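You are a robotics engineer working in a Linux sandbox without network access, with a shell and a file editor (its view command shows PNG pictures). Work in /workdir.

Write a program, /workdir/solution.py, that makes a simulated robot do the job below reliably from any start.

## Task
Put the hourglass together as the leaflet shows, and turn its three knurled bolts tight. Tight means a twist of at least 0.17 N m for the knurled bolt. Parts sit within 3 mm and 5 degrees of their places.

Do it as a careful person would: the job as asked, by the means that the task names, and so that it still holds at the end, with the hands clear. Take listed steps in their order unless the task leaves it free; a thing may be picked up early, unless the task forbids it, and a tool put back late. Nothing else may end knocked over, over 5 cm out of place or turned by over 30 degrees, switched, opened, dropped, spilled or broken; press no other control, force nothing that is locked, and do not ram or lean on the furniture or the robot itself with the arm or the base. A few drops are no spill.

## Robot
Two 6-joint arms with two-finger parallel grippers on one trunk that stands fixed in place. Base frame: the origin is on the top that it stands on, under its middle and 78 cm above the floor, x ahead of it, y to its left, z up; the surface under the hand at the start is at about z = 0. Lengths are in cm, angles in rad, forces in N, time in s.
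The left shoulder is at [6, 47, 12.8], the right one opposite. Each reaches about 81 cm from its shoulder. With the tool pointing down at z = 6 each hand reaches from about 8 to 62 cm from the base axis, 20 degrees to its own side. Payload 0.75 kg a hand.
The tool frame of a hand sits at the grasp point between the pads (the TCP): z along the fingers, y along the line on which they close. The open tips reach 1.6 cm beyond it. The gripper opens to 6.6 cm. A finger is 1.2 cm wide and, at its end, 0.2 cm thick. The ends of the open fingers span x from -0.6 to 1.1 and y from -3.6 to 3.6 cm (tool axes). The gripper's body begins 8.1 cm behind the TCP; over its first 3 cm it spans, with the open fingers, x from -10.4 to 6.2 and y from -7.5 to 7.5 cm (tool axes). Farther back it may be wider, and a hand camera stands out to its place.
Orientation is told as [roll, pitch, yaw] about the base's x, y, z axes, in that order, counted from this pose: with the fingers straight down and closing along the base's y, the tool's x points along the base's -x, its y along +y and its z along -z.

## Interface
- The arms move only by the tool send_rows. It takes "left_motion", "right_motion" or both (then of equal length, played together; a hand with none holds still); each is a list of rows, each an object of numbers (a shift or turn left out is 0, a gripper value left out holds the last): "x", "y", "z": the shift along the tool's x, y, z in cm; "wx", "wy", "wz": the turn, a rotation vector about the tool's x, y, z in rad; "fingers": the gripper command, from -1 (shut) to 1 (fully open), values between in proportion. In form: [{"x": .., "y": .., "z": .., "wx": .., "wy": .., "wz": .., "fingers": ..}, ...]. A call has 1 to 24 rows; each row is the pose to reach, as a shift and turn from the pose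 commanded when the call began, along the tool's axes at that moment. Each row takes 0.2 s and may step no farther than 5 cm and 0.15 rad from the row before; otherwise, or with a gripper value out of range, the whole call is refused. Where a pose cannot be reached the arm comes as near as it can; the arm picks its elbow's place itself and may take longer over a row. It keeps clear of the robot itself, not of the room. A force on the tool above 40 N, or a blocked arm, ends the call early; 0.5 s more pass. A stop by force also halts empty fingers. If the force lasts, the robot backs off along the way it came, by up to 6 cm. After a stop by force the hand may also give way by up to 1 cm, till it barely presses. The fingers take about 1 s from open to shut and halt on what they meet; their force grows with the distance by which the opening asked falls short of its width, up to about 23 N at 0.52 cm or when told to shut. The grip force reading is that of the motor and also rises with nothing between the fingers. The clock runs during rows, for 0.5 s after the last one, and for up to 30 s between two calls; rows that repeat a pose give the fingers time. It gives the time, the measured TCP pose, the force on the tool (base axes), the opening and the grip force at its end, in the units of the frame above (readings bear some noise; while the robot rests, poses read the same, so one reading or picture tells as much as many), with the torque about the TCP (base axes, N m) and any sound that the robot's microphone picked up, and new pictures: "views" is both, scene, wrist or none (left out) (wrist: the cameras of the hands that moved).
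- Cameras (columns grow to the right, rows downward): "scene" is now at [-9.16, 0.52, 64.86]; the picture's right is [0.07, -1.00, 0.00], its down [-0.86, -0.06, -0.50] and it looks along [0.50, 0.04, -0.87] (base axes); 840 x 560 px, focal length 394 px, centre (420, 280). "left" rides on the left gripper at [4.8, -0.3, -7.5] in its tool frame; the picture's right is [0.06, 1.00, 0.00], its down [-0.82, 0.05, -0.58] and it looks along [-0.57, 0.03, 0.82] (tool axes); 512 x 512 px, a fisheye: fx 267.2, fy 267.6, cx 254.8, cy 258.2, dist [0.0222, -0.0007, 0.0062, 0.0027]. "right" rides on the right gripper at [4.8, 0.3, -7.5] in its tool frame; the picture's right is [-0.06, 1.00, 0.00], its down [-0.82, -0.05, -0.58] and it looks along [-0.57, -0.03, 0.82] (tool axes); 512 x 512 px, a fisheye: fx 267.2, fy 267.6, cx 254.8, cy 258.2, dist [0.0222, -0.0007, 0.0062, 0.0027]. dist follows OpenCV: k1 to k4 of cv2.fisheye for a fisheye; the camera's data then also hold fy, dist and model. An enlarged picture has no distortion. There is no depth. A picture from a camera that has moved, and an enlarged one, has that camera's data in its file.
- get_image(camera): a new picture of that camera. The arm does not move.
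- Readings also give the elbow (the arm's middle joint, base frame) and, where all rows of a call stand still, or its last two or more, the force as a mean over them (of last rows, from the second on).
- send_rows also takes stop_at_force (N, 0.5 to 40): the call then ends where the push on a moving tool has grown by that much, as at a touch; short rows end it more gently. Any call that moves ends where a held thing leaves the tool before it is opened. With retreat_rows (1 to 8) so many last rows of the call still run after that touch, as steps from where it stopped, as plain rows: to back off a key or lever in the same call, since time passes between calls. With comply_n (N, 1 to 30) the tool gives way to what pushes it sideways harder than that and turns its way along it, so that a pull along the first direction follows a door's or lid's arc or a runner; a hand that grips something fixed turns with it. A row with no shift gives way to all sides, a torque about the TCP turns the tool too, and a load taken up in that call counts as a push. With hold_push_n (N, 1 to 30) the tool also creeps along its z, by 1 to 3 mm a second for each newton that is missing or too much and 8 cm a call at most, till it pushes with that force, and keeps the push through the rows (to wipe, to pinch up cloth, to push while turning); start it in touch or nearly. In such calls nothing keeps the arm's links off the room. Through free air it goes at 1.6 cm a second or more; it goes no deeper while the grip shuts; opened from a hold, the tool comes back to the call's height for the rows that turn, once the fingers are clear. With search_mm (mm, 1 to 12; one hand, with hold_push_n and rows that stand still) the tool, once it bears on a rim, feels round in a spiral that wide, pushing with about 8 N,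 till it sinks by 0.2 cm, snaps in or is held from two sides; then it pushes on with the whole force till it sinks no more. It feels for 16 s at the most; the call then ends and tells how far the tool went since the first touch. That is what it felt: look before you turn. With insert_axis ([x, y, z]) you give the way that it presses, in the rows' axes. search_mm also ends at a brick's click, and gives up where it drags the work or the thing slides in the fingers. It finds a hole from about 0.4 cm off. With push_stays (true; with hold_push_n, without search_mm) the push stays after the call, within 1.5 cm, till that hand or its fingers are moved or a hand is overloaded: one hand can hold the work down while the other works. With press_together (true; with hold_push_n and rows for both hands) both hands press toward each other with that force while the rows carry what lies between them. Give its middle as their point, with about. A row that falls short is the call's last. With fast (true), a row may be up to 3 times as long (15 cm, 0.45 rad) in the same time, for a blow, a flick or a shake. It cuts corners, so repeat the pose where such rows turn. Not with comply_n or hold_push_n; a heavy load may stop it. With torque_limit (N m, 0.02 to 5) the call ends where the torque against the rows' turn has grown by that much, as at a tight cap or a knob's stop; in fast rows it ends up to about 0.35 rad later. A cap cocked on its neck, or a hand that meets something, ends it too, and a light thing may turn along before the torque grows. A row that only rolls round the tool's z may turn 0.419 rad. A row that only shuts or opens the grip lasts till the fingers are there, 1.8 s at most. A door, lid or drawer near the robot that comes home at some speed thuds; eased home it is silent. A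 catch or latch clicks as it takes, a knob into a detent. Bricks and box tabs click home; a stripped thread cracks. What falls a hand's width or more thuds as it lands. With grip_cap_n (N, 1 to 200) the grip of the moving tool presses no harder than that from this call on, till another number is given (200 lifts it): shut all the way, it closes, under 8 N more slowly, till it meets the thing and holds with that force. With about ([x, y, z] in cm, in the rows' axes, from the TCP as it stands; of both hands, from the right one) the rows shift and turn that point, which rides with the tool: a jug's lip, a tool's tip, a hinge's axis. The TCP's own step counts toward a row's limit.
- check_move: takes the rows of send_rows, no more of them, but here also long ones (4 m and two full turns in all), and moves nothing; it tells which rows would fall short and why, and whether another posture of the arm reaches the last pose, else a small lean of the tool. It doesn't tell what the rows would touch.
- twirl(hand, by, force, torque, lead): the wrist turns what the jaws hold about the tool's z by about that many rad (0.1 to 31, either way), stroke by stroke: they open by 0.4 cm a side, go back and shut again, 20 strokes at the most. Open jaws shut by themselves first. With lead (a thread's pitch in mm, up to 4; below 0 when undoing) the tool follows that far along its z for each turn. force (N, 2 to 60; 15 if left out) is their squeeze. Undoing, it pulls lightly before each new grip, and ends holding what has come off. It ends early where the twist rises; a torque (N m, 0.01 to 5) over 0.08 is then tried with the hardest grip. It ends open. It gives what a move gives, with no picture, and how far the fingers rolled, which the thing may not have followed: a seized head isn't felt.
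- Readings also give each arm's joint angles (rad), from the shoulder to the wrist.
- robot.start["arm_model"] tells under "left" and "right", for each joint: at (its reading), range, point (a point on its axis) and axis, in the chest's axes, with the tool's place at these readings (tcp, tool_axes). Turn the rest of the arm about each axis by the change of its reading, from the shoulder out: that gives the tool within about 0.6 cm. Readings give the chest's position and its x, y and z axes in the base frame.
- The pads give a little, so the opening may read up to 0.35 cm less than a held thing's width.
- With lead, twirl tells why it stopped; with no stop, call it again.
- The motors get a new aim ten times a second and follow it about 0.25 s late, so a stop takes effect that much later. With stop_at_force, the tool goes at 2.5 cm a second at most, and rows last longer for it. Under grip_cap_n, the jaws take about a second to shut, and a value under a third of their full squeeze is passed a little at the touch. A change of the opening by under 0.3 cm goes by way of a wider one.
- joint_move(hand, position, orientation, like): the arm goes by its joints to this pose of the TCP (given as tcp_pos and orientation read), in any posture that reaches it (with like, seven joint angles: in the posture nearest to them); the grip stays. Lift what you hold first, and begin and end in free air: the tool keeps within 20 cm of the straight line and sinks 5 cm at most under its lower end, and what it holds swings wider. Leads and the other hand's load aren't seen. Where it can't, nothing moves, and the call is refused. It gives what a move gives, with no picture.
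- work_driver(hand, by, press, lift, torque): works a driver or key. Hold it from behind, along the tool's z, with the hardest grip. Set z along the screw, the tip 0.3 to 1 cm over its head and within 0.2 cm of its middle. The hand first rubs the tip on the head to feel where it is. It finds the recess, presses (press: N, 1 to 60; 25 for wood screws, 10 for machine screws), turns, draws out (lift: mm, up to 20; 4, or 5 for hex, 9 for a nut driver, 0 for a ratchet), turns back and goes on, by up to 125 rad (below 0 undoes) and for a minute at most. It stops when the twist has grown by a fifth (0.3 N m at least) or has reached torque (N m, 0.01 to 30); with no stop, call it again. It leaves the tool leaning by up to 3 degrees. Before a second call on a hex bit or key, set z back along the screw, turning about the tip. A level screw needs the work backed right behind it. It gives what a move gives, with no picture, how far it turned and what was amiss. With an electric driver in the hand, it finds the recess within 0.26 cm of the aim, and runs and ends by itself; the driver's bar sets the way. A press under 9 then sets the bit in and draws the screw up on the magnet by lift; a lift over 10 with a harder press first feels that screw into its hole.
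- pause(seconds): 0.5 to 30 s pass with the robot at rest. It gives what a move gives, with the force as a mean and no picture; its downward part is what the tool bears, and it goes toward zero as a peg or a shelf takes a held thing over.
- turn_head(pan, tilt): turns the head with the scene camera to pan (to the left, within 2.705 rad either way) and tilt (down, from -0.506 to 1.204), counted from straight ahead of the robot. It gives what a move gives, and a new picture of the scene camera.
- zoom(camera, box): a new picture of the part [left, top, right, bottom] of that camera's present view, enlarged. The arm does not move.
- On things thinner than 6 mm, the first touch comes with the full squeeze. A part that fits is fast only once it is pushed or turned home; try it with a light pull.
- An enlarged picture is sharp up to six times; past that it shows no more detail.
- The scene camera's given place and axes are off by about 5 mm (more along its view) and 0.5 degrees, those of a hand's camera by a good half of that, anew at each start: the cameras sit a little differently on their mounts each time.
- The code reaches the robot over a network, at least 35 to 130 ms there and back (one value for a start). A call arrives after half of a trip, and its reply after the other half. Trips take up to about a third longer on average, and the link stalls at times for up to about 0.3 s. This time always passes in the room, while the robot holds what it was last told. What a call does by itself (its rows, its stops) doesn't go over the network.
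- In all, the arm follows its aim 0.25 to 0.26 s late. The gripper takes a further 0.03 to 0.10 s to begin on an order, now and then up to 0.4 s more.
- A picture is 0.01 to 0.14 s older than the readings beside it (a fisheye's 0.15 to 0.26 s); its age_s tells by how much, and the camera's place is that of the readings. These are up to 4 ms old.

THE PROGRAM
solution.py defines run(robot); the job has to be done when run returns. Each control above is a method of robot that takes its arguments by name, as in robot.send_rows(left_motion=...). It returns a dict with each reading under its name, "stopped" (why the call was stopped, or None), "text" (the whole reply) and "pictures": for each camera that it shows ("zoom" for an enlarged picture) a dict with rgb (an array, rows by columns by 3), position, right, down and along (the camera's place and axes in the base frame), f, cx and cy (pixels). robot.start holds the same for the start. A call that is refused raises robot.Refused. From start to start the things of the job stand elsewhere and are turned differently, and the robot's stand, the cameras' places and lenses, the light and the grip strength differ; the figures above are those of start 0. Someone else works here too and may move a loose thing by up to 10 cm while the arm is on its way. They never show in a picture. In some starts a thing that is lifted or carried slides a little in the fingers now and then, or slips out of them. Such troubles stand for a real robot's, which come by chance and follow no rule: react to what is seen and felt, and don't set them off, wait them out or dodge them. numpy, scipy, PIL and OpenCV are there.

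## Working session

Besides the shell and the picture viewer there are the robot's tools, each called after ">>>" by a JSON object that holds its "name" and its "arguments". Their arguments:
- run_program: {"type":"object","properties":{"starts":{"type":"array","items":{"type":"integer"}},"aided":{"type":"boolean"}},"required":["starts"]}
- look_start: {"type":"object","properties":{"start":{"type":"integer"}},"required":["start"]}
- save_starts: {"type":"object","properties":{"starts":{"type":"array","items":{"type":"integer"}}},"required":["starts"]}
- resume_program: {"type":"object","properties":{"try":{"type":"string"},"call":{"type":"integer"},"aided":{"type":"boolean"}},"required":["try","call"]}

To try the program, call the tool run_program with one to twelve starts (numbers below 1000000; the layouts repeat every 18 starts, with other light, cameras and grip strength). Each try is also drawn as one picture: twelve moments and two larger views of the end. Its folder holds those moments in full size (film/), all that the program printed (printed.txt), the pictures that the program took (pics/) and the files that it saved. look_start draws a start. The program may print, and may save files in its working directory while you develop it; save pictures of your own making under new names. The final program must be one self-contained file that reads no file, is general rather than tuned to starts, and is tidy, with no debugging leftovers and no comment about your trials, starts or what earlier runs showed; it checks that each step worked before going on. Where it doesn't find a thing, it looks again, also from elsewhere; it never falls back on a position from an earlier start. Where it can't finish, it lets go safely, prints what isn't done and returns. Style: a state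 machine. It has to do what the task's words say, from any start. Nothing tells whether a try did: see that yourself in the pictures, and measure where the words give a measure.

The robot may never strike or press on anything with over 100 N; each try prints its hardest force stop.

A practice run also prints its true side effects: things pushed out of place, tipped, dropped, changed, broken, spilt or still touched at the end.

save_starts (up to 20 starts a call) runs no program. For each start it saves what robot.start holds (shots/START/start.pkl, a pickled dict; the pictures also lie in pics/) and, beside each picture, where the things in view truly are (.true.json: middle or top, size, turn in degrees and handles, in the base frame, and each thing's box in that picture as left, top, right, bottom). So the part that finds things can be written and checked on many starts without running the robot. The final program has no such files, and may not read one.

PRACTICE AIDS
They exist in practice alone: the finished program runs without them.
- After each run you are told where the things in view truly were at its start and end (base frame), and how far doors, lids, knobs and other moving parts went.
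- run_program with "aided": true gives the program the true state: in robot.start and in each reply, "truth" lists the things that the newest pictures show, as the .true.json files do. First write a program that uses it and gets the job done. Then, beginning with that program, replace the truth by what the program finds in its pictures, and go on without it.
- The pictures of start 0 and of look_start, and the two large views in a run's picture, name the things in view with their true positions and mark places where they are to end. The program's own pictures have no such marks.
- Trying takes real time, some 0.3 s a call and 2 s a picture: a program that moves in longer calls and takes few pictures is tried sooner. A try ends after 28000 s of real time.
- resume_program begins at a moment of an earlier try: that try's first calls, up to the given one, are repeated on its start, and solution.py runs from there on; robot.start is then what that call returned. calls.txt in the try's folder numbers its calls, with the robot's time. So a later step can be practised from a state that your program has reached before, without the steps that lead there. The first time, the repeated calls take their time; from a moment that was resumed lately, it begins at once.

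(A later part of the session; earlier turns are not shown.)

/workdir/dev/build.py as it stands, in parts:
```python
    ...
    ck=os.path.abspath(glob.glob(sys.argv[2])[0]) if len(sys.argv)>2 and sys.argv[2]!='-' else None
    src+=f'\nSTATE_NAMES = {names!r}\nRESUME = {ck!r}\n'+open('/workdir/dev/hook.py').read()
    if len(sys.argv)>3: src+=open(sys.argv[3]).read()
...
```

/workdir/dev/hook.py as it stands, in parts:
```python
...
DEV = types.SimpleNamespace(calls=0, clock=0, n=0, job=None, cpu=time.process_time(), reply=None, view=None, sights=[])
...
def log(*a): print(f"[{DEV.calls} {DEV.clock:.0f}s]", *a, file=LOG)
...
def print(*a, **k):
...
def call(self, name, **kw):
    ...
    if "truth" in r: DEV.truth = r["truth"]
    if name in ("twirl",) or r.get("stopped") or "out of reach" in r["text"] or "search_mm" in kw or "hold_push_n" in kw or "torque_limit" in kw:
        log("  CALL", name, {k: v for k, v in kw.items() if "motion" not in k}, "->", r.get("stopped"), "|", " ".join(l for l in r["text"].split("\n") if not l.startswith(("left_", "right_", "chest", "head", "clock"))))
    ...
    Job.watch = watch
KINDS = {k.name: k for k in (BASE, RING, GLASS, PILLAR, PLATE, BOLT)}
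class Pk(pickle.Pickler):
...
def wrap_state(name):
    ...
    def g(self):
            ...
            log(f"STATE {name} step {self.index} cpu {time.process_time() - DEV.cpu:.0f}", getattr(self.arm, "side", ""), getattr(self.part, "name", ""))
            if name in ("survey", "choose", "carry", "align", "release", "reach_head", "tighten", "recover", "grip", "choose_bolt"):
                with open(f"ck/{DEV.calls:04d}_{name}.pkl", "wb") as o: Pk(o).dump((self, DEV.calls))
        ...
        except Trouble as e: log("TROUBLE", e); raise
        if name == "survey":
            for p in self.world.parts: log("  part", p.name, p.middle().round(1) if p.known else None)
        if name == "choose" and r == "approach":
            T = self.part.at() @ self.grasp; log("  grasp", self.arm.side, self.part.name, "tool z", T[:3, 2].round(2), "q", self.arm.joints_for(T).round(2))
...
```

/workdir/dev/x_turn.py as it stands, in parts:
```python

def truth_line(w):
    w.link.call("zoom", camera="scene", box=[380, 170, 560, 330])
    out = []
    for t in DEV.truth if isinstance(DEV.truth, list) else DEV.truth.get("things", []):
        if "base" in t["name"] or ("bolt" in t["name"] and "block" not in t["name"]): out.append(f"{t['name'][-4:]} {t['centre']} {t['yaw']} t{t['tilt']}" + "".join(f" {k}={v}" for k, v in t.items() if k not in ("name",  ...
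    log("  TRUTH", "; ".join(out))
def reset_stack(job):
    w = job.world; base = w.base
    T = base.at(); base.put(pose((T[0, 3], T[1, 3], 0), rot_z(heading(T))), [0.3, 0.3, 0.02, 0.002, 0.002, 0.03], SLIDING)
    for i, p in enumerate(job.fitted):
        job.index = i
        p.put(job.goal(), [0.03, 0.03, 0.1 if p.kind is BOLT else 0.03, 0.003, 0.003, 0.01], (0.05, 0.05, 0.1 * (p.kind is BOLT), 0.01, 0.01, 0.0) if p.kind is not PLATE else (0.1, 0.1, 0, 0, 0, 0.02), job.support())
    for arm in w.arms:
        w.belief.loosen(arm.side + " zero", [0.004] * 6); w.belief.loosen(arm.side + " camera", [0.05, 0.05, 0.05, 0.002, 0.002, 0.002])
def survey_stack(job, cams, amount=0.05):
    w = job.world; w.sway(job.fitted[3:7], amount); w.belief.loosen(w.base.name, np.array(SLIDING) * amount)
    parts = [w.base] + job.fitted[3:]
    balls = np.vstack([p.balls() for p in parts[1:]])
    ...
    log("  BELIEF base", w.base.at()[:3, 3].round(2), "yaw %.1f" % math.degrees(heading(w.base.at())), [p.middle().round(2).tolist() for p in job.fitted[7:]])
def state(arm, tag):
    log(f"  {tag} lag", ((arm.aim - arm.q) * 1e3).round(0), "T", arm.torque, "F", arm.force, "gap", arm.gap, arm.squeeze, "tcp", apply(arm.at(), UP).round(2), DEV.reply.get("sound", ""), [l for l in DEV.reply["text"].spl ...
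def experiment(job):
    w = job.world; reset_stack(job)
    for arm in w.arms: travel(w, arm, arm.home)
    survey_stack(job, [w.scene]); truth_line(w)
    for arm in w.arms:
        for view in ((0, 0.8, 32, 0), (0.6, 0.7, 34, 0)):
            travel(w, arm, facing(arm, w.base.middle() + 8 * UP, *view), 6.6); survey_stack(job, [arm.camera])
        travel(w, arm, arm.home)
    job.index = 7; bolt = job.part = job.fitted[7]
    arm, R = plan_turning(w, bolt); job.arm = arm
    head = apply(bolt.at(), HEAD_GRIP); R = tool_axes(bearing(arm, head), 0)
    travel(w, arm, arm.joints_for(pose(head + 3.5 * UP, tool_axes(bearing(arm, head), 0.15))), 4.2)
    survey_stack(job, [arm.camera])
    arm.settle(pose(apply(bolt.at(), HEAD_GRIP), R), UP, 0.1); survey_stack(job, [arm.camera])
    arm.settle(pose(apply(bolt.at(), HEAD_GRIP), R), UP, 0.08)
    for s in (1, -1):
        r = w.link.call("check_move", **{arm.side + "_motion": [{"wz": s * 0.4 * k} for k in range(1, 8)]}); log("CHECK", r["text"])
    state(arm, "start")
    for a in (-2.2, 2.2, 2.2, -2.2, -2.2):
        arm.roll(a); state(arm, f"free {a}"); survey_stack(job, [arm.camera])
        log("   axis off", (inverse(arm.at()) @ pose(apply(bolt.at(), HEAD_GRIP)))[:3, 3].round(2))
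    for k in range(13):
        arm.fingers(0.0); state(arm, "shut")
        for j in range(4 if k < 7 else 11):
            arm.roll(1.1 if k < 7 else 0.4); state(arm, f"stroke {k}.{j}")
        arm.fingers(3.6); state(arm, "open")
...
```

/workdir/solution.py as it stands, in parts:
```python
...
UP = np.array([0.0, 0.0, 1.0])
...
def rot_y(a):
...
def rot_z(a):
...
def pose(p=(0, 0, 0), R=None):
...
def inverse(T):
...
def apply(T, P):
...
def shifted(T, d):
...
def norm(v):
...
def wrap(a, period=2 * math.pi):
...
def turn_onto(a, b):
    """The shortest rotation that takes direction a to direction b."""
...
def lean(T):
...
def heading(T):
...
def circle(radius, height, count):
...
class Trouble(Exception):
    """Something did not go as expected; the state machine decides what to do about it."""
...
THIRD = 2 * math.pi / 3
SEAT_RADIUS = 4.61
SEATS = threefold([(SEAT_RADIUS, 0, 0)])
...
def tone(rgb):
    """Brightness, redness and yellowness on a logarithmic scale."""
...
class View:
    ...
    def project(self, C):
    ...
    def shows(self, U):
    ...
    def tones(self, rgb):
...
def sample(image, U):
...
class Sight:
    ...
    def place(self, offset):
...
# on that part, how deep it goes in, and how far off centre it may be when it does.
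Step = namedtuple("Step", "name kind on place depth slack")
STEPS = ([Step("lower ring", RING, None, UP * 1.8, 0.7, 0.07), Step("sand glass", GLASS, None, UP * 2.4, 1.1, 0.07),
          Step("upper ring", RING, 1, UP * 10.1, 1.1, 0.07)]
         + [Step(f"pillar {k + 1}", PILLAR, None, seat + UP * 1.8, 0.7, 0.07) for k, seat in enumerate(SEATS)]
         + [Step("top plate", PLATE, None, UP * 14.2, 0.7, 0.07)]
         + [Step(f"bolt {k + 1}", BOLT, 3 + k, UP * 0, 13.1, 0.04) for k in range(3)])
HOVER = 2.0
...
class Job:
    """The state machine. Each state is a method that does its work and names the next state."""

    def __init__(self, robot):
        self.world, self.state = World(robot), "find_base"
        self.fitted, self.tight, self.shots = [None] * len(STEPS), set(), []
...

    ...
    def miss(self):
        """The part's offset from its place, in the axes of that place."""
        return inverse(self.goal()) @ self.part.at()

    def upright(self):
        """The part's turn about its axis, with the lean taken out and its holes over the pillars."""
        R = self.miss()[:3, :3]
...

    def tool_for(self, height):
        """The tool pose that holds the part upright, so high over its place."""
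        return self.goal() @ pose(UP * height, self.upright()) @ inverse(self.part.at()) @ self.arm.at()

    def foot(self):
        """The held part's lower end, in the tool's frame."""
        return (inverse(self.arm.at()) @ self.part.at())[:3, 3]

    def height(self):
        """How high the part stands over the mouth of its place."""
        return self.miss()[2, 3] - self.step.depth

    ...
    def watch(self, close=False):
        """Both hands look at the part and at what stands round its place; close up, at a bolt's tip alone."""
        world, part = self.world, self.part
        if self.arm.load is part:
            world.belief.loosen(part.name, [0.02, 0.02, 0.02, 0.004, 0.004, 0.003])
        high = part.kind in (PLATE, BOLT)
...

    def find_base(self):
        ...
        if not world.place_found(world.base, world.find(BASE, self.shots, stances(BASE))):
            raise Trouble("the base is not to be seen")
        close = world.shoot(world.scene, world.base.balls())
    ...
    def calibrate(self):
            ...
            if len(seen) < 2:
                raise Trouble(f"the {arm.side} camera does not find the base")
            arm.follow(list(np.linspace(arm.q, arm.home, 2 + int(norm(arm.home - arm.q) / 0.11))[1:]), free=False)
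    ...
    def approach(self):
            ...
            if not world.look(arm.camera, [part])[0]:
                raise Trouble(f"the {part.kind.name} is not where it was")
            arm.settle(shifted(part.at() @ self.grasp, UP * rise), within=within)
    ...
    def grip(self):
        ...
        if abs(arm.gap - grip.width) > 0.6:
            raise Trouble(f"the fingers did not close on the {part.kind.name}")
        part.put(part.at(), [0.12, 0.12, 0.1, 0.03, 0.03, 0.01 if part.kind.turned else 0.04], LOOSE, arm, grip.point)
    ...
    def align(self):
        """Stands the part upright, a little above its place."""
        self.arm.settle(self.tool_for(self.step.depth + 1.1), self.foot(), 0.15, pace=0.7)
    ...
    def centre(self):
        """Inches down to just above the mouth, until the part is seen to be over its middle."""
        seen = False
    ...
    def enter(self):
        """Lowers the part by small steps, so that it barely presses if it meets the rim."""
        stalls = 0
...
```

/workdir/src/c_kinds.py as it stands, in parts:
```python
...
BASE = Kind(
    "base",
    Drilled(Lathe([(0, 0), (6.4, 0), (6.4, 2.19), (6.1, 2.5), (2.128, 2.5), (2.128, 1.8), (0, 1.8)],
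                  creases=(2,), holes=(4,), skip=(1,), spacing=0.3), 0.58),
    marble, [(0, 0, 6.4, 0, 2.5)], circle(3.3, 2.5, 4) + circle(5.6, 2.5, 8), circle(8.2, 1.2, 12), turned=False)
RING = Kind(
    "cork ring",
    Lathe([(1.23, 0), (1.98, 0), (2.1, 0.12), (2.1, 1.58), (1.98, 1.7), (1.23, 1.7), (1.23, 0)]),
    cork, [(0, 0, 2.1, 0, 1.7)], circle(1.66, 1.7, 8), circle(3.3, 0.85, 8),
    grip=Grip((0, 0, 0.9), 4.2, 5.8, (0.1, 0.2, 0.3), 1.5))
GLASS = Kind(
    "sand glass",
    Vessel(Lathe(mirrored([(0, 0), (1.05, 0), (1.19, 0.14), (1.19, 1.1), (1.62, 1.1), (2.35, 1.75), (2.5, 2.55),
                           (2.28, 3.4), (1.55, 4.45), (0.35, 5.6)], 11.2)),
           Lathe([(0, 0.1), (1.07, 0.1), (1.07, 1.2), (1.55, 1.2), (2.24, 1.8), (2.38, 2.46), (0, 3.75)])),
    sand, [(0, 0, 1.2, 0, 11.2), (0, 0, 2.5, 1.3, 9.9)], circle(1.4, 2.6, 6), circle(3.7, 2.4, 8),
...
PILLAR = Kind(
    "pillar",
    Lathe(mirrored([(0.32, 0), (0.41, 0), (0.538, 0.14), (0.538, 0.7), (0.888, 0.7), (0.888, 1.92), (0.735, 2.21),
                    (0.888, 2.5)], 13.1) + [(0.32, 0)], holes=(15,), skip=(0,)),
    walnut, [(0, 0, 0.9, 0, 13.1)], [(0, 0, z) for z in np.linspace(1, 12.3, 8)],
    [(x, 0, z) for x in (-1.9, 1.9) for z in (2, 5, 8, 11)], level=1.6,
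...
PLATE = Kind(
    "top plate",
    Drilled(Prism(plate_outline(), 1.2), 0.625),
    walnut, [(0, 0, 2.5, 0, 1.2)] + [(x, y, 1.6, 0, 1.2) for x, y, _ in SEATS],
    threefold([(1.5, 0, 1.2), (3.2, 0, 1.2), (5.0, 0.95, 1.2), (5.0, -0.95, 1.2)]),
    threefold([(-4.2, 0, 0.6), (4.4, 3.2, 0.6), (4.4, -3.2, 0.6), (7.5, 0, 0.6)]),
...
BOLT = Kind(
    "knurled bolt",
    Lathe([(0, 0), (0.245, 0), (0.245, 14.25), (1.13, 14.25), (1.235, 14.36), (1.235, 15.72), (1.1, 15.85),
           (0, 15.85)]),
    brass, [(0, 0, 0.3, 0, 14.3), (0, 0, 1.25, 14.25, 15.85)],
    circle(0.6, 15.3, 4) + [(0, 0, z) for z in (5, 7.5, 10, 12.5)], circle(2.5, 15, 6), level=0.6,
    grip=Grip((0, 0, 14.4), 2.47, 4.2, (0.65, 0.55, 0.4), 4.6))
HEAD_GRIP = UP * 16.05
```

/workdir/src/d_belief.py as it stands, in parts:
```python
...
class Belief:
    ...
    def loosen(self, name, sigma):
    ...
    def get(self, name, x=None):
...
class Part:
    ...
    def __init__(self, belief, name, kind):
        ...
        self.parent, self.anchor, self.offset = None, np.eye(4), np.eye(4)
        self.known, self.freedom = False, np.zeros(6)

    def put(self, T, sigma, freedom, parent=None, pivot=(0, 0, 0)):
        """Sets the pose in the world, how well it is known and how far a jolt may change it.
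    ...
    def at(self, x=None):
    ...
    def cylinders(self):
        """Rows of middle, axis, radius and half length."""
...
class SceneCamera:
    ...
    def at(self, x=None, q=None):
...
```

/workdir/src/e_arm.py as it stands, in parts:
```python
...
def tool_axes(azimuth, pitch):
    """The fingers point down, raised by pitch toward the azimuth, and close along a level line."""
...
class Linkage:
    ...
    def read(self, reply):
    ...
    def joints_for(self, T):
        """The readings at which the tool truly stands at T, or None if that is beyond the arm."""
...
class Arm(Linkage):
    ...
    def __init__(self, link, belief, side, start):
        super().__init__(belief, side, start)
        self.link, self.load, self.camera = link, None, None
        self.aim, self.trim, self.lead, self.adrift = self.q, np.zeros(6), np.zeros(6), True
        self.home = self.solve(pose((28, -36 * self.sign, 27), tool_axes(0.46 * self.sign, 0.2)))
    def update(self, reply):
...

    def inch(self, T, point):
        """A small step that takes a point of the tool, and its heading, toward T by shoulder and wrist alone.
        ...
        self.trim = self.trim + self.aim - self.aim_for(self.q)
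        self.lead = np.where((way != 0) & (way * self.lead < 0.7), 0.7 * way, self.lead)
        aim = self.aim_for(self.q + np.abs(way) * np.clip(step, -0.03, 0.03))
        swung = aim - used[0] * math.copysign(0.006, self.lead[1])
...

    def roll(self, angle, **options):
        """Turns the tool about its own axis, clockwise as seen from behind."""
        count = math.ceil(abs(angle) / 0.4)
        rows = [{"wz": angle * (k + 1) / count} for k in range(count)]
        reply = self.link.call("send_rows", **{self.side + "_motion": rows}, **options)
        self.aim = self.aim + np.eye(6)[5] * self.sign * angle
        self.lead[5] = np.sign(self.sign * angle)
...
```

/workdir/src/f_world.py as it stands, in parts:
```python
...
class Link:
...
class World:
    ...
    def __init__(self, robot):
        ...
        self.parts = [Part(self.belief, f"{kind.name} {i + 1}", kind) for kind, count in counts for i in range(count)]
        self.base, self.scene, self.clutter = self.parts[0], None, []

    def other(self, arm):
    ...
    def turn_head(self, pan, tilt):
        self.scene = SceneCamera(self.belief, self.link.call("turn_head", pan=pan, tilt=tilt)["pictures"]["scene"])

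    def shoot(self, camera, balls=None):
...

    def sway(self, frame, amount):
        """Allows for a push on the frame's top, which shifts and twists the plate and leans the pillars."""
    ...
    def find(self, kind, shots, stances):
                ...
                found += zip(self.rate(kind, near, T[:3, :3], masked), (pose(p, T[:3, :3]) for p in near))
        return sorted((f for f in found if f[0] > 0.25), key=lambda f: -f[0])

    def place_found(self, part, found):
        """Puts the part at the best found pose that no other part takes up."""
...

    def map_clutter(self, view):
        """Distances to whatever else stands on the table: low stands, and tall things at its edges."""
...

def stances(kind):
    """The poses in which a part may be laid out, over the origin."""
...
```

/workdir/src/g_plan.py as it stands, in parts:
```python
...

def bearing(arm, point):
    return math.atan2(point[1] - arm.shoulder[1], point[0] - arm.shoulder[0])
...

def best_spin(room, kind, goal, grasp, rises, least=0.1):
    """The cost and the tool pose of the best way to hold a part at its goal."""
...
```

```bash
cd /workdir; cp -r src /tmp/src_before_recovery; cat > src/h_job.py <<'E'


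# ---------------------------------------------------------------------------- the job

# One step of the leaflet: the kind of part, the step whose part guides it (None: the base), its place
# on that part, how deep it goes in, and how far off centre it may be when it does.
Step = namedtuple("Step", "name kind on place depth slack")
STEPS = ([Step("lower ring", RING, None, UP * 1.8, 0.7, 0.08), Step("sand glass", GLASS, None, UP * 2.4, 1.1, 0.08),
          Step("upper ring", RING, 1, UP * 10.1, 1.1, 0.08)]
         + [Step(f"pillar {k + 1}", PILLAR, None, seat + UP * 1.8, 0.7, 0.08) for k, seat in enumerate(SEATS)]
         + [Step("top plate", PLATE, None, UP * 14.2, 0.7, 0.08)]
         + [Step(f"bolt {k + 1}", BOLT, 3 + k, UP * 0, 13.1, 0.08) for k in range(3)])
HOVER = 2.0

# Where the hand cameras look from (turn, elevation, distance, roll), and for each new search the
# head's pan and how far from the base the hands look.
VIEWS = ((0, 0.95, 41, 0), (0.7, 0.8, 42, 0), (0, 1.15, 33, 0.9), (0, 1.15, 33, -0.9), (-0.7, 0.8, 42, 0),
         (0, 0.65, 46, 0))
SEARCHES = ((0.0, (0, 0, 0)), (0.35, (-4, 14, 0)), (-0.35, (8, -10, 0)), (0.0, (14, 10, 0)))

# The bolts: how far they screw down, the wrist's roll either way, and the twists that tell a seated
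# head, that are enough, and that are aimed at (N m, beyond the wrist's friction).
THREAD, SWING = 0.5, 2.4
SEATED, ENOUGH, TIGHT = 0.11, 0.2, 0.27
MOST_SETBACKS, MOST_PECKS, MOST_STROKES = 7, 20, 22


class Job:
    """The state machine. Each state is a method that does its work and names the next state."""

    def __init__(self, robot):
        self.world, self.state = World(robot), "begin"
        self.fitted, self.tight, self.shots, self.twists = [None] * len(STEPS), {}, [], []
        self.index = self.setbacks = self.searches = self.pecks = 0
        self.arm = self.part = self.grasp = None

    def run(self):
        while self.state:
            try:
                self.state = getattr(self, self.state)()
            except (Trouble, np.linalg.LinAlgError) as trouble:
                print(f"setback at the {self.step.name}: {trouble}")
                self.setbacks += 1
                self.state = ("recover" if self.setbacks < MOST_SETBACKS else
                              "give_up" if self.setbacks < MOST_SETBACKS + 3 else "report")

    # ------------------------------------------------------------------------ the step at hand

    @property
    def step(self):
        return STEPS[self.index]

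    def support(self):
        return self.world.base if self.step.on is None else self.fitted[self.step.on]

    def goal(self):
        return self.support().at() @ pose(self.step.place)

    def rises(self):
        return 0, self.step.depth / 2, self.step.depth + HOVER

    def miss(self):
        """The part's offset from its place, in the axes of that place."""
        return inverse(self.goal()) @ self.part.at()

    def in_place(self):
        miss, kind = self.miss(), self.part.kind
        askew = 0 if kind.turned else abs(wrap(heading(miss), THIRD))
        return (norm(apply(miss, kind.middle)[:2]) < 0.3 and max(lean(miss), askew) < 0.07
                and -0.3 - THREAD * (kind is BOLT) < miss[2, 3] < 0.3)

    def upright(self):
        """The part's turn about its axis, with the lean taken out and its holes over the pillars."""
        R = self.miss()[:3, :3]
        R = turn_onto(R[:, 2], UP) @ R
        return R if self.part.kind.turned else rot_z(-wrap(heading(R), THIRD)) @ R

    def tool_for(self, height):
        """The tool pose that holds the part upright, so high over its place."""
        return self.goal() @ pose(UP * height, self.upright()) @ inverse(self.part.at()) @ self.arm.at()

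    def foot(self):
        """The held part's lower end, in the tool's frame."""
        return (inverse(self.arm.at()) @ self.part.at())[:3, 3]

    def height(self):
        """How high the part stands over the mouth of its place."""
        return self.miss()[2, 3] - self.step.depth

    def off_centre(self):
        """How far the part is from the middle of its place, as a share of the step's slack."""
        miss = self.miss()
        askew = 0 if self.part.kind.turned else wrap(heading(miss), THIRD) * SEAT_RADIUS / 2
        return math.hypot(norm(miss[:2, 3]), askew) / self.step.slack

    def frame(self):
        """The pillars and the plate, as far as they are in place."""
        return [p for p in self.fitted if p is not None and p.kind in (PILLAR, PLATE)]

    def watch(self, close=False, push=0.0):
        """Both hands look at the part and at what stands round its place; close up, at a bolt's tip alone.

        push is how far the hand may have moved the top of the work. Tells whether both were seen.
        """
        world, part = self.world, self.part
        if self.arm.load is part:
            world.belief.loosen(part.name, [0.02, 0.02, 0.02, 0.004, 0.004, 0.003])
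        high = part.kind in (PLATE, BOLT)
        marks = [world.base] + (self.frame() if high else [self.support()] * (self.step.on is not None))
        world.belief.loosen(world.base.name, np.multiply(SLIDING, push))
        world.sway(marks[1:] if part.kind is BOLT else [], 0.02 + push)
        for mark in marks[1:]:
            lean_by = 0.002 + push / 12 * (part.kind is not BOLT)
            world.belief.loosen(mark.name, [0, 0, 0, lean_by, lean_by, 0] if mark.kind is not PLATE else np.zeros(6))
        balls = np.vstack([p.balls() for p in marks + [part]])
        mouth = apply(self.goal(), UP * self.step.depth)
        balls = balls[balls[:, 2] > mouth[2] - 6] if high else balls[balls[:, 2] < mouth[2] + 5]
        if close and part.kind is BOLT:
            marks, balls = [marks[-1], self.support()], np.array([[*mouth, 2]])
        seen = np.array([world.look(arm.camera, marks + [part], balls) for arm in (self.arm, world.other(self.arm))], bool)
        return seen[:, -1].any() and seen[:, :-1].any()

    def watch_surely(self, **options):
        if not (self.watch(**options) or self.watch(push=0.3)):
            raise Trouble(f"the {self.part.kind.name} or its place is not to be seen")

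    def glance(self):
        """Checks in the scene camera that the loose parts still stand where they stood."""
        shot = self.world.shoot(self.world.scene)
        for part in self.world.parts:
            if part.known and part.parent is None and part.showing > 0.6:
                if self.world.showing(shot, part, 1.0) < 0.15:
                    raise Trouble(f"a {part.kind.name} has been moved")

    # ------------------------------------------------------------------------ finding the parts

    def begin(self):
        for arm in self.world.arms:
            arm.jump(arm.home)
        return "find_base"

    def find_base(self):
        world, base = self.world, self.world.base
        world.turn_head(SEARCHES[self.searches % len(SEARCHES)][0], 1.05)
        self.shots = [world.shoot(world.scene)]
        if not (base.known and world.study(world.shoot(world.scene, base.balls()), base)):
            self.searches += not world.find_base(self.shots)
            if not base.known:
                raise Trouble("the base is not to be seen")
        world.map_clutter(self.shots[0].view)
        return "tour"

    def tour(self):
        """Each free hand looks from several sides; the base tells how its arm and camera truly stand."""
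        world, shots = self.world, []
        centre = world.base.middle() + SEARCHES[self.searches % len(SEARCHES)][1]
        for arm in (arm for arm in world.arms if arm.load is None):
            seen = []
            for view in VIEWS:
                q = facing(arm, centre, *view)
                if arm.leeway(q) > 0.06 and Room(world, arm).gap(q) > 4:
                    arm.swing(q, 6.6)
                    shot = world.shoot(arm.camera)
                    seen += [shot] * (world.study(shot, world.base) is not False)
            arm.swing(arm.home)
            arm.calibrated |= len(seen) > 1
            if not arm.calibrated:
                raise Trouble(f"the {arm.side} camera does not find the base")
            shots.append(seen)
        self.shots += [shot for pair in itertools.zip_longest(*shots) for shot in pair if shot]
        return "survey"

    def survey(self):
        """Checks the parts that are known against the new pictures and searches for the others."""
        world = self.world
        for part in world.parts[1:]:
            if part.known and part.parent not in world.arms:
                shown, missed = world.confirm(part, self.shots)
                part.known = shown > 0 or missed < 3 if part in self.fitted else shown >= max(missed, 2)
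        self.fitted = [part if part is not None and part.known else None for part in self.fitted]
        for kind, parts in itertools.groupby(world.parts[1:], lambda p: p.kind):
            world.locate([part for part in parts if not part.known], self.shots)
        for part in world.parts:
            part.showing = world.showing(self.shots[0], part, 0.0) if part.known else 0.0
        world.map_clutter(self.shots[0].view)
        self.shots = []
        return "choose"

    # ------------------------------------------------------------------------ fitting a part

    def choose(self):
        world = self.world
        if None not in self.fitted:
            return "choose_bolt"
        if self.arm is not None and self.arm.load is not None:
            return "carry" if self.setbacks < 4 else "set_down"
        self.index = self.fitted.index(None)
        loose = [p for p in world.parts if p.kind is self.step.kind and p.known and p not in self.fitted]
        for self.part in loose:
            if self.in_place():
                return "accept"
        if not loose:
            self.searches += 1
            raise Trouble(f"no {self.step.kind.name} is to be seen")
        self.glance()
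        self.part, self.arm, self.grasp = plan_grasp(world, loose, self.goal(), self.rises(), self.setbacks)
        return "approach"

    def approach(self):
        world, arm, part = self.world, self.arm, self.part
        hover = hover_over(part, self.grasp)
        travel(world, arm, arm.joints_for(shifted(part.at() @ self.grasp, UP * hover)), part.kind.grip.opening)
        for rise, within in ((hover - 1.8, 0.25), (0, 0.2), (0, 0.12)):
            if not world.look(arm.camera, [part])[0]:
                raise Trouble(f"the {part.kind.name} is not where it was")
            arm.settle(shifted(part.at() @ self.grasp, UP * rise), within=within)
        return "grip"

    def grip(self):
        world, arm, part, grip = self.world, self.arm, self.part, self.part.kind.grip
        arm.fingers(0.0)
        if abs(arm.gap - grip.width) > 0.6:
            raise Trouble(f"the fingers did not close on the {part.kind.name}")
        part.put(part.at(), [0.12, 0.12, 0.1, 0.03, 0.03, 0.01 if part.kind.turned else 0.04], LOOSE, arm, grip.point)
        arm.load = part
        arm.glide(shifted(arm.at(), UP * (grip.rise + 0.3)), self.foot(), pace=0.8)
        return "carry"

    def carry(self):
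        world, arm, part = self.world, self.arm, self.part
        if not world.look(arm.camera, [part])[0]:
            world.belief.loosen(part.name, [0.5, 0.5, 0.8, 0.2, 0.2, 0.1])
            if not world.look(arm.camera, [part])[0]:
                raise Trouble(f"the {part.kind.name} is not to be seen in the hand")
        self.glance()
        cost, T = best_spin(Room(world, arm), part.kind, self.goal(), inverse(part.at()) @ arm.at(), self.rises(),
                            -0.3, self.setbacks)
        if cost == math.inf:
            raise Trouble(f"no way to hold the {part.kind.name} at its place")
        travel(world, arm, arm.joints_for(shifted(T, UP * self.rises()[-1])))
        post_watcher(world, arm, self.goal()[:3, 3] + np.outer(self.step.depth + np.array([0.2, 1.5]), UP))
        self.watch_surely()
        return "align"

    def align(self):
        """Stands the part upright, a little above its place."""
        for _ in range(3):
            self.arm.settle(self.tool_for(self.step.depth + 1.1), self.foot(), 0.2, pace=0.7)
            self.watch_surely()
            if lean(self.miss()) < 0.045 and self.off_centre() < 5:
                break
        self.pecks = 0
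        return "centre"

    def centre(self):
        """Inches down to just above the mouth, until the part is seen to be over its middle."""
        seen = False
        for _ in range(14):
            if not (self.off_centre() < 1 and 0 < self.height() < 0.35):
                self.arm.inch(self.tool_for(self.step.depth + max(self.height() - 0.4, 0.2)), self.foot())
                seen = False
            elif seen:
                break
            else:
                self.watch_surely(close=True)
                seen = True
        return "enter"

    def enter(self):
        """Lowers the part by small steps, so that it barely presses if it meets the rim."""
        stalls = 0
        for _ in range(8):
            before = self.height()
            if before > 0.05 and self.off_centre() > 2:
                self.arm.inch(self.tool_for(self.step.depth + before), self.foot())
                continue
            self.arm.inch(self.tool_for(self.step.depth + before - 0.25), self.foot())
            stalls += 0.1 > self.height() > before - 0.05
            if self.height() < -0.35 or stalls == 2:
                break
        self.watch_surely(close=True, push=0.05)
        return "insert" if self.height() < -0.27 else "peck"

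    def peck(self):
        """Lifts the part off the rim for another try."""
        self.pecks += 1
        if self.pecks > MOST_PECKS:
            raise Trouble(f"the {self.part.kind.name} does not go in")
        if self.height() < -0.8 or lean(self.miss()) > 0.05:
            self.arm.glide(self.tool_for(self.step.depth + 0.9), self.foot(), pace=0.6)
        for _ in range(5):
            if self.height() < 0.1:
                self.arm.inch(shifted(self.arm.at(), 0.3 * UP), self.foot())
        self.watch_surely(close=True, push=0.05)
        return "centre"

    def insert(self):
        arm, depth = self.arm, self.step.depth
        for height in np.linspace(depth - 1.5, 0, 5) if depth > 3 else (0,):
            arm.glide(self.tool_for(height), self.foot(), pace=0.5, free=height > 0)
            for _ in range(3):
                if self.miss()[2, 3] > height + (0.4 if height else 0.05):
                    arm.inch(shifted(arm.at(), -0.2 * UP), self.foot())
            if self.miss()[2, 3] > height + 0.6:
                break
        self.watch(push=0.2 if depth > 3 else 0.05)
        return "release" if self.miss()[2, 3] < (0.6 if depth > 3 else 0.28) else "peck"

    def release(self):
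        world, arm, part = self.world, self.arm, self.part
        T, arm.load = part.at(), None
        arm.fingers(part.kind.grip.width + 1.2)
        part.put(self.goal() @ pose(R=self.upright()), [0.06, 0.06, 0.15, 0.02, 0.02, 0.01], LOOSE, self.support())
        withdraw(world, arm, hover_over(part, inverse(T) @ arm.at()))
        self.watch_surely(push=0.2 if part.kind is BOLT else 0.05)
        if not self.in_place():
            raise Trouble(f"the {part.kind.name} does not sit in its place")
        return "accept"

    def accept(self):
        """From now on the part is held by its place."""
        kind = self.part.kind
        tilt = 0.004 if kind is PILLAR else 0.002
        freedom = (0.15, 0.15, 0, 0, 0, 0.03) if kind is PLATE else (0, 0, 0.2 * (kind is BOLT), 0.015, 0.015, 0)
        self.part.put(self.goal() @ pose(R=self.upright()), [0.03, 0.03, 0.04, tilt, tilt, 0.01], freedom, self.support())
        self.fitted[self.index], self.setbacks, self.searches = self.part, 0, 0
        return "choose"

    # ------------------------------------------------------------------------ tightening the bolts

    def choose_bolt(self):
        loose = [i for i, step in enumerate(STEPS) if step.kind is BOLT and i not in self.tight]
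        if not loose:
            return "inspect"
        self.index, self.part, self.twists = loose[0], self.fitted[loose[0]], []
        self.arm, self.grasp = plan_turning(self.world, self.part)
        return "reach_head"

    def reach_head(self):
        world, arm = self.world, self.arm
        go_home(world, world.other(arm))
        head = apply(self.part.at(), HEAD_GRIP)
        travel(world, arm, arm.joints_for(pose(head + 3.5 * UP, tool_axes(bearing(arm, head), 0.15))), BOLT.grip.opening)
        self.watch_head()
        arm.settle(pose(apply(self.part.at(), HEAD_GRIP), self.grasp), UP, 0.2)
        return "stroke"

    def watch_head(self):
        world, frame = self.world, self.frame()
        world.belief.loosen(world.base.name, np.multiply(SLIDING, 0.25))
        world.sway(frame, 0.05)
        if not world.look(self.arm.camera, [world.base, *frame, self.part])[-1]:
            raise Trouble("the bolt's head is not to be seen")

    def centre_on_head(self):
        """Brings the tool's axis onto the bolt's, with the head a little toward the middle of the pads."""
        arm = self.arm
        for _ in range(3):
            self.watch_head()
            T = pose(apply(self.part.at(), HEAD_GRIP), arm.at()[:3, :3]) @ pose((-0.12, 0, 0))
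            if (np.abs((inverse(T) @ arm.at())[:3, 3]) < (0.12, 0.15, 0.25)).all():
                return
            arm.settle(T, UP, 0.1)

    def stroke(self):
        """Grips the head and turns it: far while it runs free, by small steps once it is seated."""
        arm, seated = self.arm, max(self.twists, default=0) > SEATED
        arm.roll((-0.8 if seated else -SWING) - arm.sign * arm.aim[5])
        friction = np.clip(-arm.torque[2], 0.02, 0.06)
        self.centre_on_head()
        arm.fingers(0.0)
        if abs(arm.gap - BOLT.grip.width) > 0.3:
            raise Trouble("the fingers did not close on the bolt's head")
        twist = 0.0
        for _ in range(6):
            arm.roll(0.25 if seated else SWING / 3)
            twist = max(twist, arm.torque[2] - friction)
            if twist > (TIGHT if seated else SEATED):
                break
        arm.fingers(BOLT.grip.width + 1.2)
        self.world.belief.loosen(self.part.name, [0, 0, 0.07, 0, 0, 0])
        self.twists.append(twist)
        return "judge"

    def judge(self):
        """A bolt is tight when it has taken the twist and its head is seen to be down."""
        arm, last = self.arm, self.twists[-3:]
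        if last[-1] > TIGHT or sum(twist > ENOUGH for twist in last) > 1:
            self.watch_head()
            if self.miss()[2, 3] < -THREAD / 2:
                self.tight[self.index], self.setbacks = max(last), 0
                arm.roll(-arm.sign * arm.aim[5])
                withdraw(self.world, arm, 4)
                return "choose_bolt"
        if len(self.twists) >= MOST_STROKES:
            raise Trouble("the bolt does not get tight")
        if last[-1] < SEATED / 2:
            self.twists = [0.0] * len(self.twists)
        return "stroke"

    # ------------------------------------------------------------------------ setbacks and the end

    def recover(self):
        """Takes stock of the hands and clears the view, to look everything over anew."""
        for arm in self.world.arms:
            if not arm.holds():
                if arm.load is not None:
                    self.lose(arm)
                if arm.gap < 6:
                    arm.fingers(self.part.kind.grip.opening)
        for arm in sorted(self.world.arms, key=lambda arm: arm is not self.arm):
            go_home(self.world, arm)
        return "find_base"

    def lose(self, arm):
        """A part has left the fingers. If it was over its place, it is looked for there first."""
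        part, arm.load = arm.load, None
        near = norm(self.miss()[:2, 3]) < 2.5
        part.put(self.goal() @ pose(R=self.upright()), [0.3, 0.3, 0.3, 0.08, 0.08, 0.05], LOOSE, pivot=part.kind.middle)
        part.known, part.fallen = near, True

    def set_down(self):
        """Lays the held part on a free spot of the table."""
        world, arm, part = self.world, self.arm, self.part
        T = plan_rest(world, arm)
        travel(world, arm, arm.joints_for(shifted(T, 3 * UP)))
        arm.glide(T, pace=0.6, free=False)
        part.put(part.at(), LOOSE, LOOSE, pivot=part.kind.middle)
        arm.load, part.fallen, part.showing = None, True, 0.0
        arm.fingers(part.kind.grip.opening)
        return "recover" if self.setbacks < MOST_SETBACKS else "give_up"

    def give_up(self):
        for arm in self.world.arms:
            if arm.holds():
                return "set_down"
            arm.load = None
            arm.fingers(max(arm.gap, 4.8))
            go_home(self.world, arm)
        return "report"

    def inspect(self):
        """With the hands clear, a last look at the whole work."""
        world = self.world
        for arm in sorted(world.arms, key=lambda arm: arm is not self.arm):
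            go_home(world, arm)
        world.belief.loosen(world.base.name, np.multiply(SLIDING, 0.3))
        shots = [world.shoot(world.scene, np.vstack([part.balls() for part in world.parts]))]
        for arm in world.arms:
            post_watcher(world, world.other(arm), world.base.middle() + np.outer([7, 12], UP))
            shots.append(world.shoot(arm.camera))
            go_home(world, arm)
        for shot in shots:
            world.study(shot, world.base)
        for self.index, self.part in enumerate(self.fitted):
            shown, missed = world.confirm(self.part, shots)
            if (shown == 0 and missed > 1) or not self.in_place():
                print(f"the last look does not show the {self.step.name} in its place")
        return "report"

    def report(self):
        undone = [f"the {step.name} is not in place" for step, part in zip(STEPS, self.fitted) if part is None]
        undone += [f"{step.name} is not tight" for i, step in enumerate(STEPS) if step.kind is BOLT and i not in self.tight]
        twists = ", ".join(f"{twist:.2f}" for twist in self.tight.values())
        print("not done: " + "; ".join(undone) if undone else f"done; the bolts took {twists} N m")
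        return None


def run(robot):
    Job(robot).run()
E
python3 - <<'E'
p='/workdir/src/d_belief.py'; s=open(p).read()
s=s.replace('''        self.known, self.freedom = False, np.zeros(6)
''','''        self.known, self.fallen, self.showing, self.freedom = False, False, 0.0, np.zeros(6)
''')
open(p,'w').write(s)

p='/workdir/src/e_arm.py'; s=open(p).read()
s=s.replace('''        self.link, self.load, self.camera = link, None, None
''','''        self.link, self.load, self.camera, self.calibrated = link, None, None, False
''')
s=s.replace('''        self.lead = np.where((way != 0) & (way * self.lead < 0.7), 0.7 * way, self.lead)
''','''        backlash = np.array([0, 0.7, 0, 0.7, 0.3, 0.7])
        self.lead = np.where((way != 0) & (way * self.lead < backlash), backlash * way, self.lead)
''')
s=s.replace('''    def inch(self, T, point):''','''    def swing(self, goal, gap=None):
        """Turns all joints evenly to the readings goal, high above the table."""
        self.follow(list(np.linspace(self.q, goal, 2 + int(norm(goal - self.q) / 0.11))[1:]), gap, free=False)

    def inch(self, T, point):''')
s=s.replace('''    def roll(self, angle, **options):''','''    def roll(self, angle):''')
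s=s.replace('''        count = math.ceil(abs(angle) / 0.4)
        rows = [{"wz": angle * (k + 1) / count} for k in range(count)]
        reply = self.link.call("send_rows", **{self.side + "_motion": rows}, **options)
''','''        count = 1 + int(abs(angle) / 0.41)
        rows = [{"wz": float(angle * min((k + 1) / count, 1))} for k in range(count + 2)]
        reply = self.link.call("send_rows", **{self.side + "_motion": rows})
''')
open(p,'w').write(s)

p='/workdir/src/c_kinds.py'; s=open(p).read()
s=s.replace("HEAD_GRIP = UP * 16.05","HEAD_GRIP = UP * 16.2")
open(p,'w').write(s)

p='/workdir/src/f_world.py'; s=open(p).read()
s=s.replace('''        self.base, self.scene, self.clutter = self.parts[0], None, []
''','''        self.base, self.scene, self.pan, self.clutter = self.parts[0], None, None, []
''')
s=s.replace('''        self.scene = SceneCamera(self.belief, self.link.call("turn_head", pan=pan, tilt=tilt)["pictures"]["scene"])
''','''        if pan != self.pan:
            picture = self.link.call("turn_head", pan=pan, tilt=tilt)["pictures"]["scene"]
            self.scene, self.pan = SceneCamera(self.belief, picture), pan
''')
s=s.replace('''    def sway(self, frame, amount):''','''    def confirm(self, part, shots):
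        """In how many of the nearest pictures a part shows, and in how many it is missing."""
        nearest = sorted(shots, key=lambda shot: norm(shot.camera.at(q=shot.q)[:3, 3] - part.middle()))
        before, verdicts = (self.belief.mean.copy(), self.belief.cov.copy()), []
        for shot in nearest:
            if len(verdicts) - verdicts.count(None) < 5:
                verdicts.append(self.study(shot, part))
        if verdicts.count(True) < verdicts.count(False):
            self.belief.mean, self.belief.cov = before
        return verdicts.count(True), verdicts.count(False)

    def showing(self, shot, part, hidden):
        """How much of a part's material shows where it is believed to be; hidden if the robot covers it."""
        T = inverse(shot.camera.at(q=shot.q)) @ part.at()
        U = shot.view.project(apply(T, part.kind.stencil[:part.kind.inside]))[None]
        if not shot.view.shows(U).all():
            return hidden
        return float(part.kind.material(shot.view.tones(sample(shot.view.smooth, U))).mean())

    def sway(self, frame, amount):''')
a=s.index("    def place_found("); b=s.index("    def map_clutter(")
s=s[:a]+'''    def has_room(self, kind, T):
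        """Whether a part at T would be clear of the fixtures and of the parts that are known."""
        taken = np.vstack([FIXTURES] + [p.cylinders() for p in self.parts if p.known])
        return gaps(np.c_[apply(T, kind.balls[:, :3]), kind.balls[:, 3]], taken).min() > -0.4

    def locate(self, parts, shots):
        """Finds parts of one kind as they are laid out, or else as they may have fallen."""
        if parts and not any(part.fallen for part in parts):
            kind = parts[0].kind
            found, tilt = self.find(kind, shots, stances(kind)), 0.02 if kind.level else 0.004
            for part in parts:
                T = next((T for T in found if self.has_room(kind, T)), None)
                if T is not None:
                    part.put(T, [0.5, 0.5, 0.3 if kind is GLASS else 0.05, tilt, tilt, 0.01 if kind.turned else 0.1],
                             np.add(SLIDING, (0, 0, 0, tilt, tilt, 0)))
        parts = [part for part in parts if not part.known]
        found = self.find(parts[0].kind, shots, stances(parts[0].kind, fallen=True)) if parts else []
        for part in parts:
            part.fallen, tried = True, []
            for T in found:
                middle = apply(T, part.kind.middle)
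                if len(tried) < 4 and all(norm(middle - other) > 2 for other in tried) and self.has_room(part.kind, T):
                    tried.append(middle)
                    part.put(T, [0.6, 0.6, 0.6, 0.12, 0.12, 0.12], LOOSE, pivot=part.kind.middle)
                    shown, missed = self.confirm(part, shots)
                    part.known = shown >= max(missed, 2)
                    if part.known:
                        break

    def find_base(self, shots):
        """Finds the base in the scene camera, turned so that its holes lie on the darkest spots of their circle."""
        base, before = self.base, heading(self.base.at()) if self.base.name in self.belief.slots else 0.0
        for T in self.find(BASE, shots, stances(BASE))[:1]:
            base.put(T @ pose(R=rot_z(before)), [0.5, 0.5, 0.02, 0.002, 0.002, 0.1], SLIDING)
            close = self.shoot(self.scene, base.balls())
            self.study(close, base, least=0.3)
            T, turns = base.at(), np.linspace(-THIRD / 2, THIRD / 2, 120, False)
            spots = np.array([SEATS @ rot_z(a).T + 2.4 * UP for a in turns])
            U = close.view.project(apply(inverse(self.scene.at()) @ T, spots))
            brightness = tone(sample(cv2.GaussianBlur(close.view.smooth, (0, 0), 5), U))[..., 0].sum(1)
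            base.put(T @ pose(R=rot_z(turns[brightness.argmin()])), [0.3, 0.3, 0.02, 0.002, 0.002, 0.03], SLIDING)
            if self.study(close, base):
                return True
        base.known = False
        return False

'''+s[b:]
s=s.replace('''        return sorted((f for f in found if f[0] > 0.25), key=lambda f: -f[0])''','''        return [T for score, T in sorted(found, key=lambda f: -f[0]) if score > 0.25]''')
a=s.index("def stances(")
s=s[:a]+'''def stances(kind, fallen=False):
    """The poses over the origin in which a part is laid out, or may lie on the table, a stand or the base."""
    turns = [0] if kind is not PLATE else np.linspace(0, THIRD, 10, False)
    found = [pose(UP * level, rot_z(a)) for a in turns for level in [kind.level] + [0, 1.6, 2.5, 4] * fallen]
    if fallen and kind is not PLATE:
        radius, tilt = kind.hull[:, 2].max(), math.pi / 2 - 0.07 * (kind is BOLT)
        for a, level in itertools.product(np.linspace(0, 2 * math.pi, 32, False), (0, 1.6)):
            R = rot_z(a) @ rot_y(tilt)
            found.append(pose(UP * (level + (0.75 if kind is BOLT else radius)) - R @ kind.middle, R))
    return found


'''
open(p,'w').write(s)

p='/workdir/src/g_plan.py'; s=open(p).read()
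s=s.replace('''def bearing(arm, point):''','''def go_home(world, arm):
    """Draws an arm out from among the parts, a load straight up, and takes it to its waiting place."""
    for _ in range(6 if arm.load is not None else 2):
        if Room(world, arm).gap(arm.q) < 1.2:
            if arm.load is None:
                withdraw(world, arm, 4)
            else:
                arm.glide(shifted(arm.at(), 3 * UP), (inverse(arm.at()) @ arm.load.at())[:3, 3], pace=0.6)
    if arm.adrift or np.abs(arm.q - arm.home).max() > 0.1:
        travel(world, arm, arm.home)


def bearing(arm, point):''')
a=s.index("def best_spin(")
s=s[:a]+'''def best_spin(room, kind, goal, grasp, rises, least=0.1, whim=0):
    """The cost and the tool pose of the best way to hold a part at its goal; whim varies the choice."""
    poses = [goal @ pose(R=rot_z(a)) @ grasp for a in np.linspace(0, 2 * math.pi, 24 if kind.turned else 3, False)]
    return min(((awkwardness(room, T, rises, kind.grip.width + 1.2, least) + whim * room.world.chance.random(), T)
                for T in poses), key=lambda option: option[0])


def plan_grasp(world, parts, goal, rises, whim):
    """The part, the arm and the grasp with which one of these parts is best taken to its goal."""
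    best, kind = (math.inf, None), parts[0].kind
    for arm in world.arms:
        placing = {}
        for part in parts:
            room, bias = Room(world, arm, [part]), 1.5 * whim * world.chance.random()
            for pitch, grasp in grasps(part):
                hover = max(hover_over(part, grasp), kind.grip.rise)
                cost = awkwardness(room, part.at() @ grasp, (0, hover), kind.grip.opening)
                cost += bias + whim * world.chance.random()
                if cost < best[0]:
                    key = pitch if kind.turned else grasp.tobytes()
                    if key not in placing:
                        placing[key] = best_spin(room, kind, goal, grasp, rises, -0.05)[0]
                    cost += placing[key] + 0.02 * norm(part.middle() - goal[:3, 3])
                    best = min(best, (cost, (part, arm, grasp)), key=lambda option: option[0])
    if best[1] is None:
        raise Trouble(f"no way to take the {kind.name} to its place")
    return best[1]


def plan_rest(world, arm):
    """The tool pose that sets the held part on a free spot of the table; a slender part is laid on its side."""
    room, part, options = Room(world, arm), arm.load, []
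    kind, grasp = part.kind, inverse(part.at()) @ arm.at()
    spin = rot_z(-math.atan2(grasp[1, 2], grasp[0, 2]))
    poses = stances(kind, fallen=True)[5::4] if kind.level else [pose(R=rot_z(a)) for a in np.linspace(0, 6, 12)]
    for x, y in itertools.product(range(14, 46, 5), range(-28, 32, 5)):
        for stance in poses:
            T = shifted(stance @ pose(R=spin), (x, y, 0))
            balls = np.c_[apply(T, kind.balls[:, :3]), kind.balls[:, 3]]
            if min(gaps(balls, room.cylinders).min(), world.clutter_gap(balls)) > 3:
                options.append((awkwardness(room, T @ grasp, (0, 3), kind.grip.opening), T @ grasp))
    cost, T = min(options, key=lambda option: option[0], default=(math.inf, None))
    if cost == math.inf:
        raise Trouble(f"no free spot for the {kind.name}")
    return T


def plan_turning(world, bolt):
    """The arm and the tool's axes for turning a bolt from above; the tool leans only if it must."""
    options, head = [], apply(bolt.at(), HEAD_GRIP)
    for arm, pitch in itertools.product(world.arms, (0, 0.025, 0.05, 0.08, 0.12)):
        R = tool_axes(bearing(arm, head), pitch)
        high = arm.joints_for(pose(head + 3.5 * UP, tool_axes(bearing(arm, head), 0.15)))
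        leeway = min(arm.leeway(arm.joints_for(pose(head + 0.3 * UP, R))), arm.leeway(high))
        if leeway > 0.03:
            options.append((40 * pitch - leeway, arm, R))
    if not options:
        raise Trouble("no way to turn the bolt")
    return min(options, key=lambda option: option[0])[1:]
'''
open(p,'w').write(s)

p='/workdir/dev/hook.py'; s=open(p).read()
s=s.replace('''KINDS = {''','''def truth_line(w):
    if not hasattr(DEV, "truth"): return
    w.link.call("get_image", camera="scene")
    out = []
    for t in DEV.truth if isinstance(DEV.truth, list) else DEV.truth.get("things", []):
        if "base" in t["name"] or ("bolt" in t["name"] and "block" not in t["name"]): out.append(f"{t['name'][-4:]} {t['centre']} {t['yaw']} t{t['tilt']}")
    log("  TRUTH", "; ".join(out))
_roll = Arm.roll
def roll(self, angle):
    try: return _roll(self, angle)
    finally: log(f"  roll {angle:.2f} lag", ((self.aim - self.q) * 1e3).round(0), "T", self.torque, "F", self.force, "gap", self.gap, DEV.reply.get("sound", "") or "")
Arm.roll = roll
_centre_on_head = Job.centre_on_head
def centre_on_head(self):
    _centre_on_head(self); log("  HEAD in tool", apply(inverse(self.arm.at()) @ self.part.at(), HEAD_GRIP).round(2), "z %.2f" % self.miss()[2, 3], "base", self.world.base.at()[:2, 3].round(2), "%.1f" % math.degrees(heading(self.world.base.at())))
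Job.centre_on_head = centre_on_head
KINDS = {''')
s=s.replace('''("survey", "choose", "carry", "align", "release", "reach_head", "tighten", "recover", "grip", "choose_bolt")''','''("survey", "choose", "carry", "align", "release", "recover", "grip", "choose_bolt", "inspect")''')
s=s.replace('''        if name == "survey":''','''        if name == "stroke": log("  TWISTS", np.round(self.twists, 2))
        if name == "survey":''')
s=s.replace('''    if name in ("twirl",) or''','''    if r.get("sound") or "thud" in r["text"] or "crack" in r["text"] or''')
open(p,'w').write(s)
E
python3 - <<'E'
s=open('/workdir/dev/x_turn.py').read()
a=s.index("def reset_stack"); b=s.index("def state(")
open('/workdir/dev/x_turn.py','w').write("\n"+s[a:b]+'''
def experiment(job):
    global TIGHT, ENOUGH
    w = job.world; w.pan = 0.0
    for p in w.parts: p.fallen, p.showing = False, 0.0
    for a in w.arms: a.calibrated = True
    job.__dict__.update(tight={}, twists=[], setbacks=0, searches=0); reset_stack(job)
    for arm in w.arms: travel(w, arm, arm.home)
    survey_stack(job, [w.scene]); truth_line(w)
    for arm in w.arms:
        for view in ((0, 0.8, 32, 0),):
            travel(w, arm, facing(arm, w.base.middle() + 8 * UP, *view), 6.6); survey_stack(job, [arm.camera])
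        travel(w, arm, arm.home)
    TIGHT = 0.4
    st = Job.stroke
    def stroke(self):
        r = st(self)
        if self.twists[-1] > 0.05: truth_line(w)
        if len(self.twists) > 3 and min(self.twists[-4:]) > SEATED: self.twists[-1] = 0.41
        return r
    Job.stroke = stroke
    job.state = "choose_bolt"; job.run()
    del job.tight[7]; job.index, job.part = 7, job.fitted[7]; job.arm, job.grasp = plan_turning(w, job.part); job.twists = [0.2]
    job.reach_head(); job.stroke(); withdraw(w, job.arm, 4); go_home(w, job.arm); truth_line(w)
''')
E
python3 dev/build.py dev 'runs/015_start0/ck/0612_choose_bolt.pkl' dev/x_turn.py; python3 -m pyflakes solution.py 2>&1 | head; grep -n "STATE_NAMES =" solution.py
```

```text
/workdir/runs/015_start0/ck/0612_choose_bolt.pkl
python3.13: No module named pyflakes
1964:STATE_NAMES = ['accept', 'align', 'approach', 'begin', 'carry', 'centre', 'choose', 'choose_bolt', 'enter', 'find_base', 'give_up', 'grip', 'insert', 'inspect', 'judge', 'peck', 'reach_head', 'recover', 'release', 'report', 'set_down', 'stroke', 'survey', 'tour']
```

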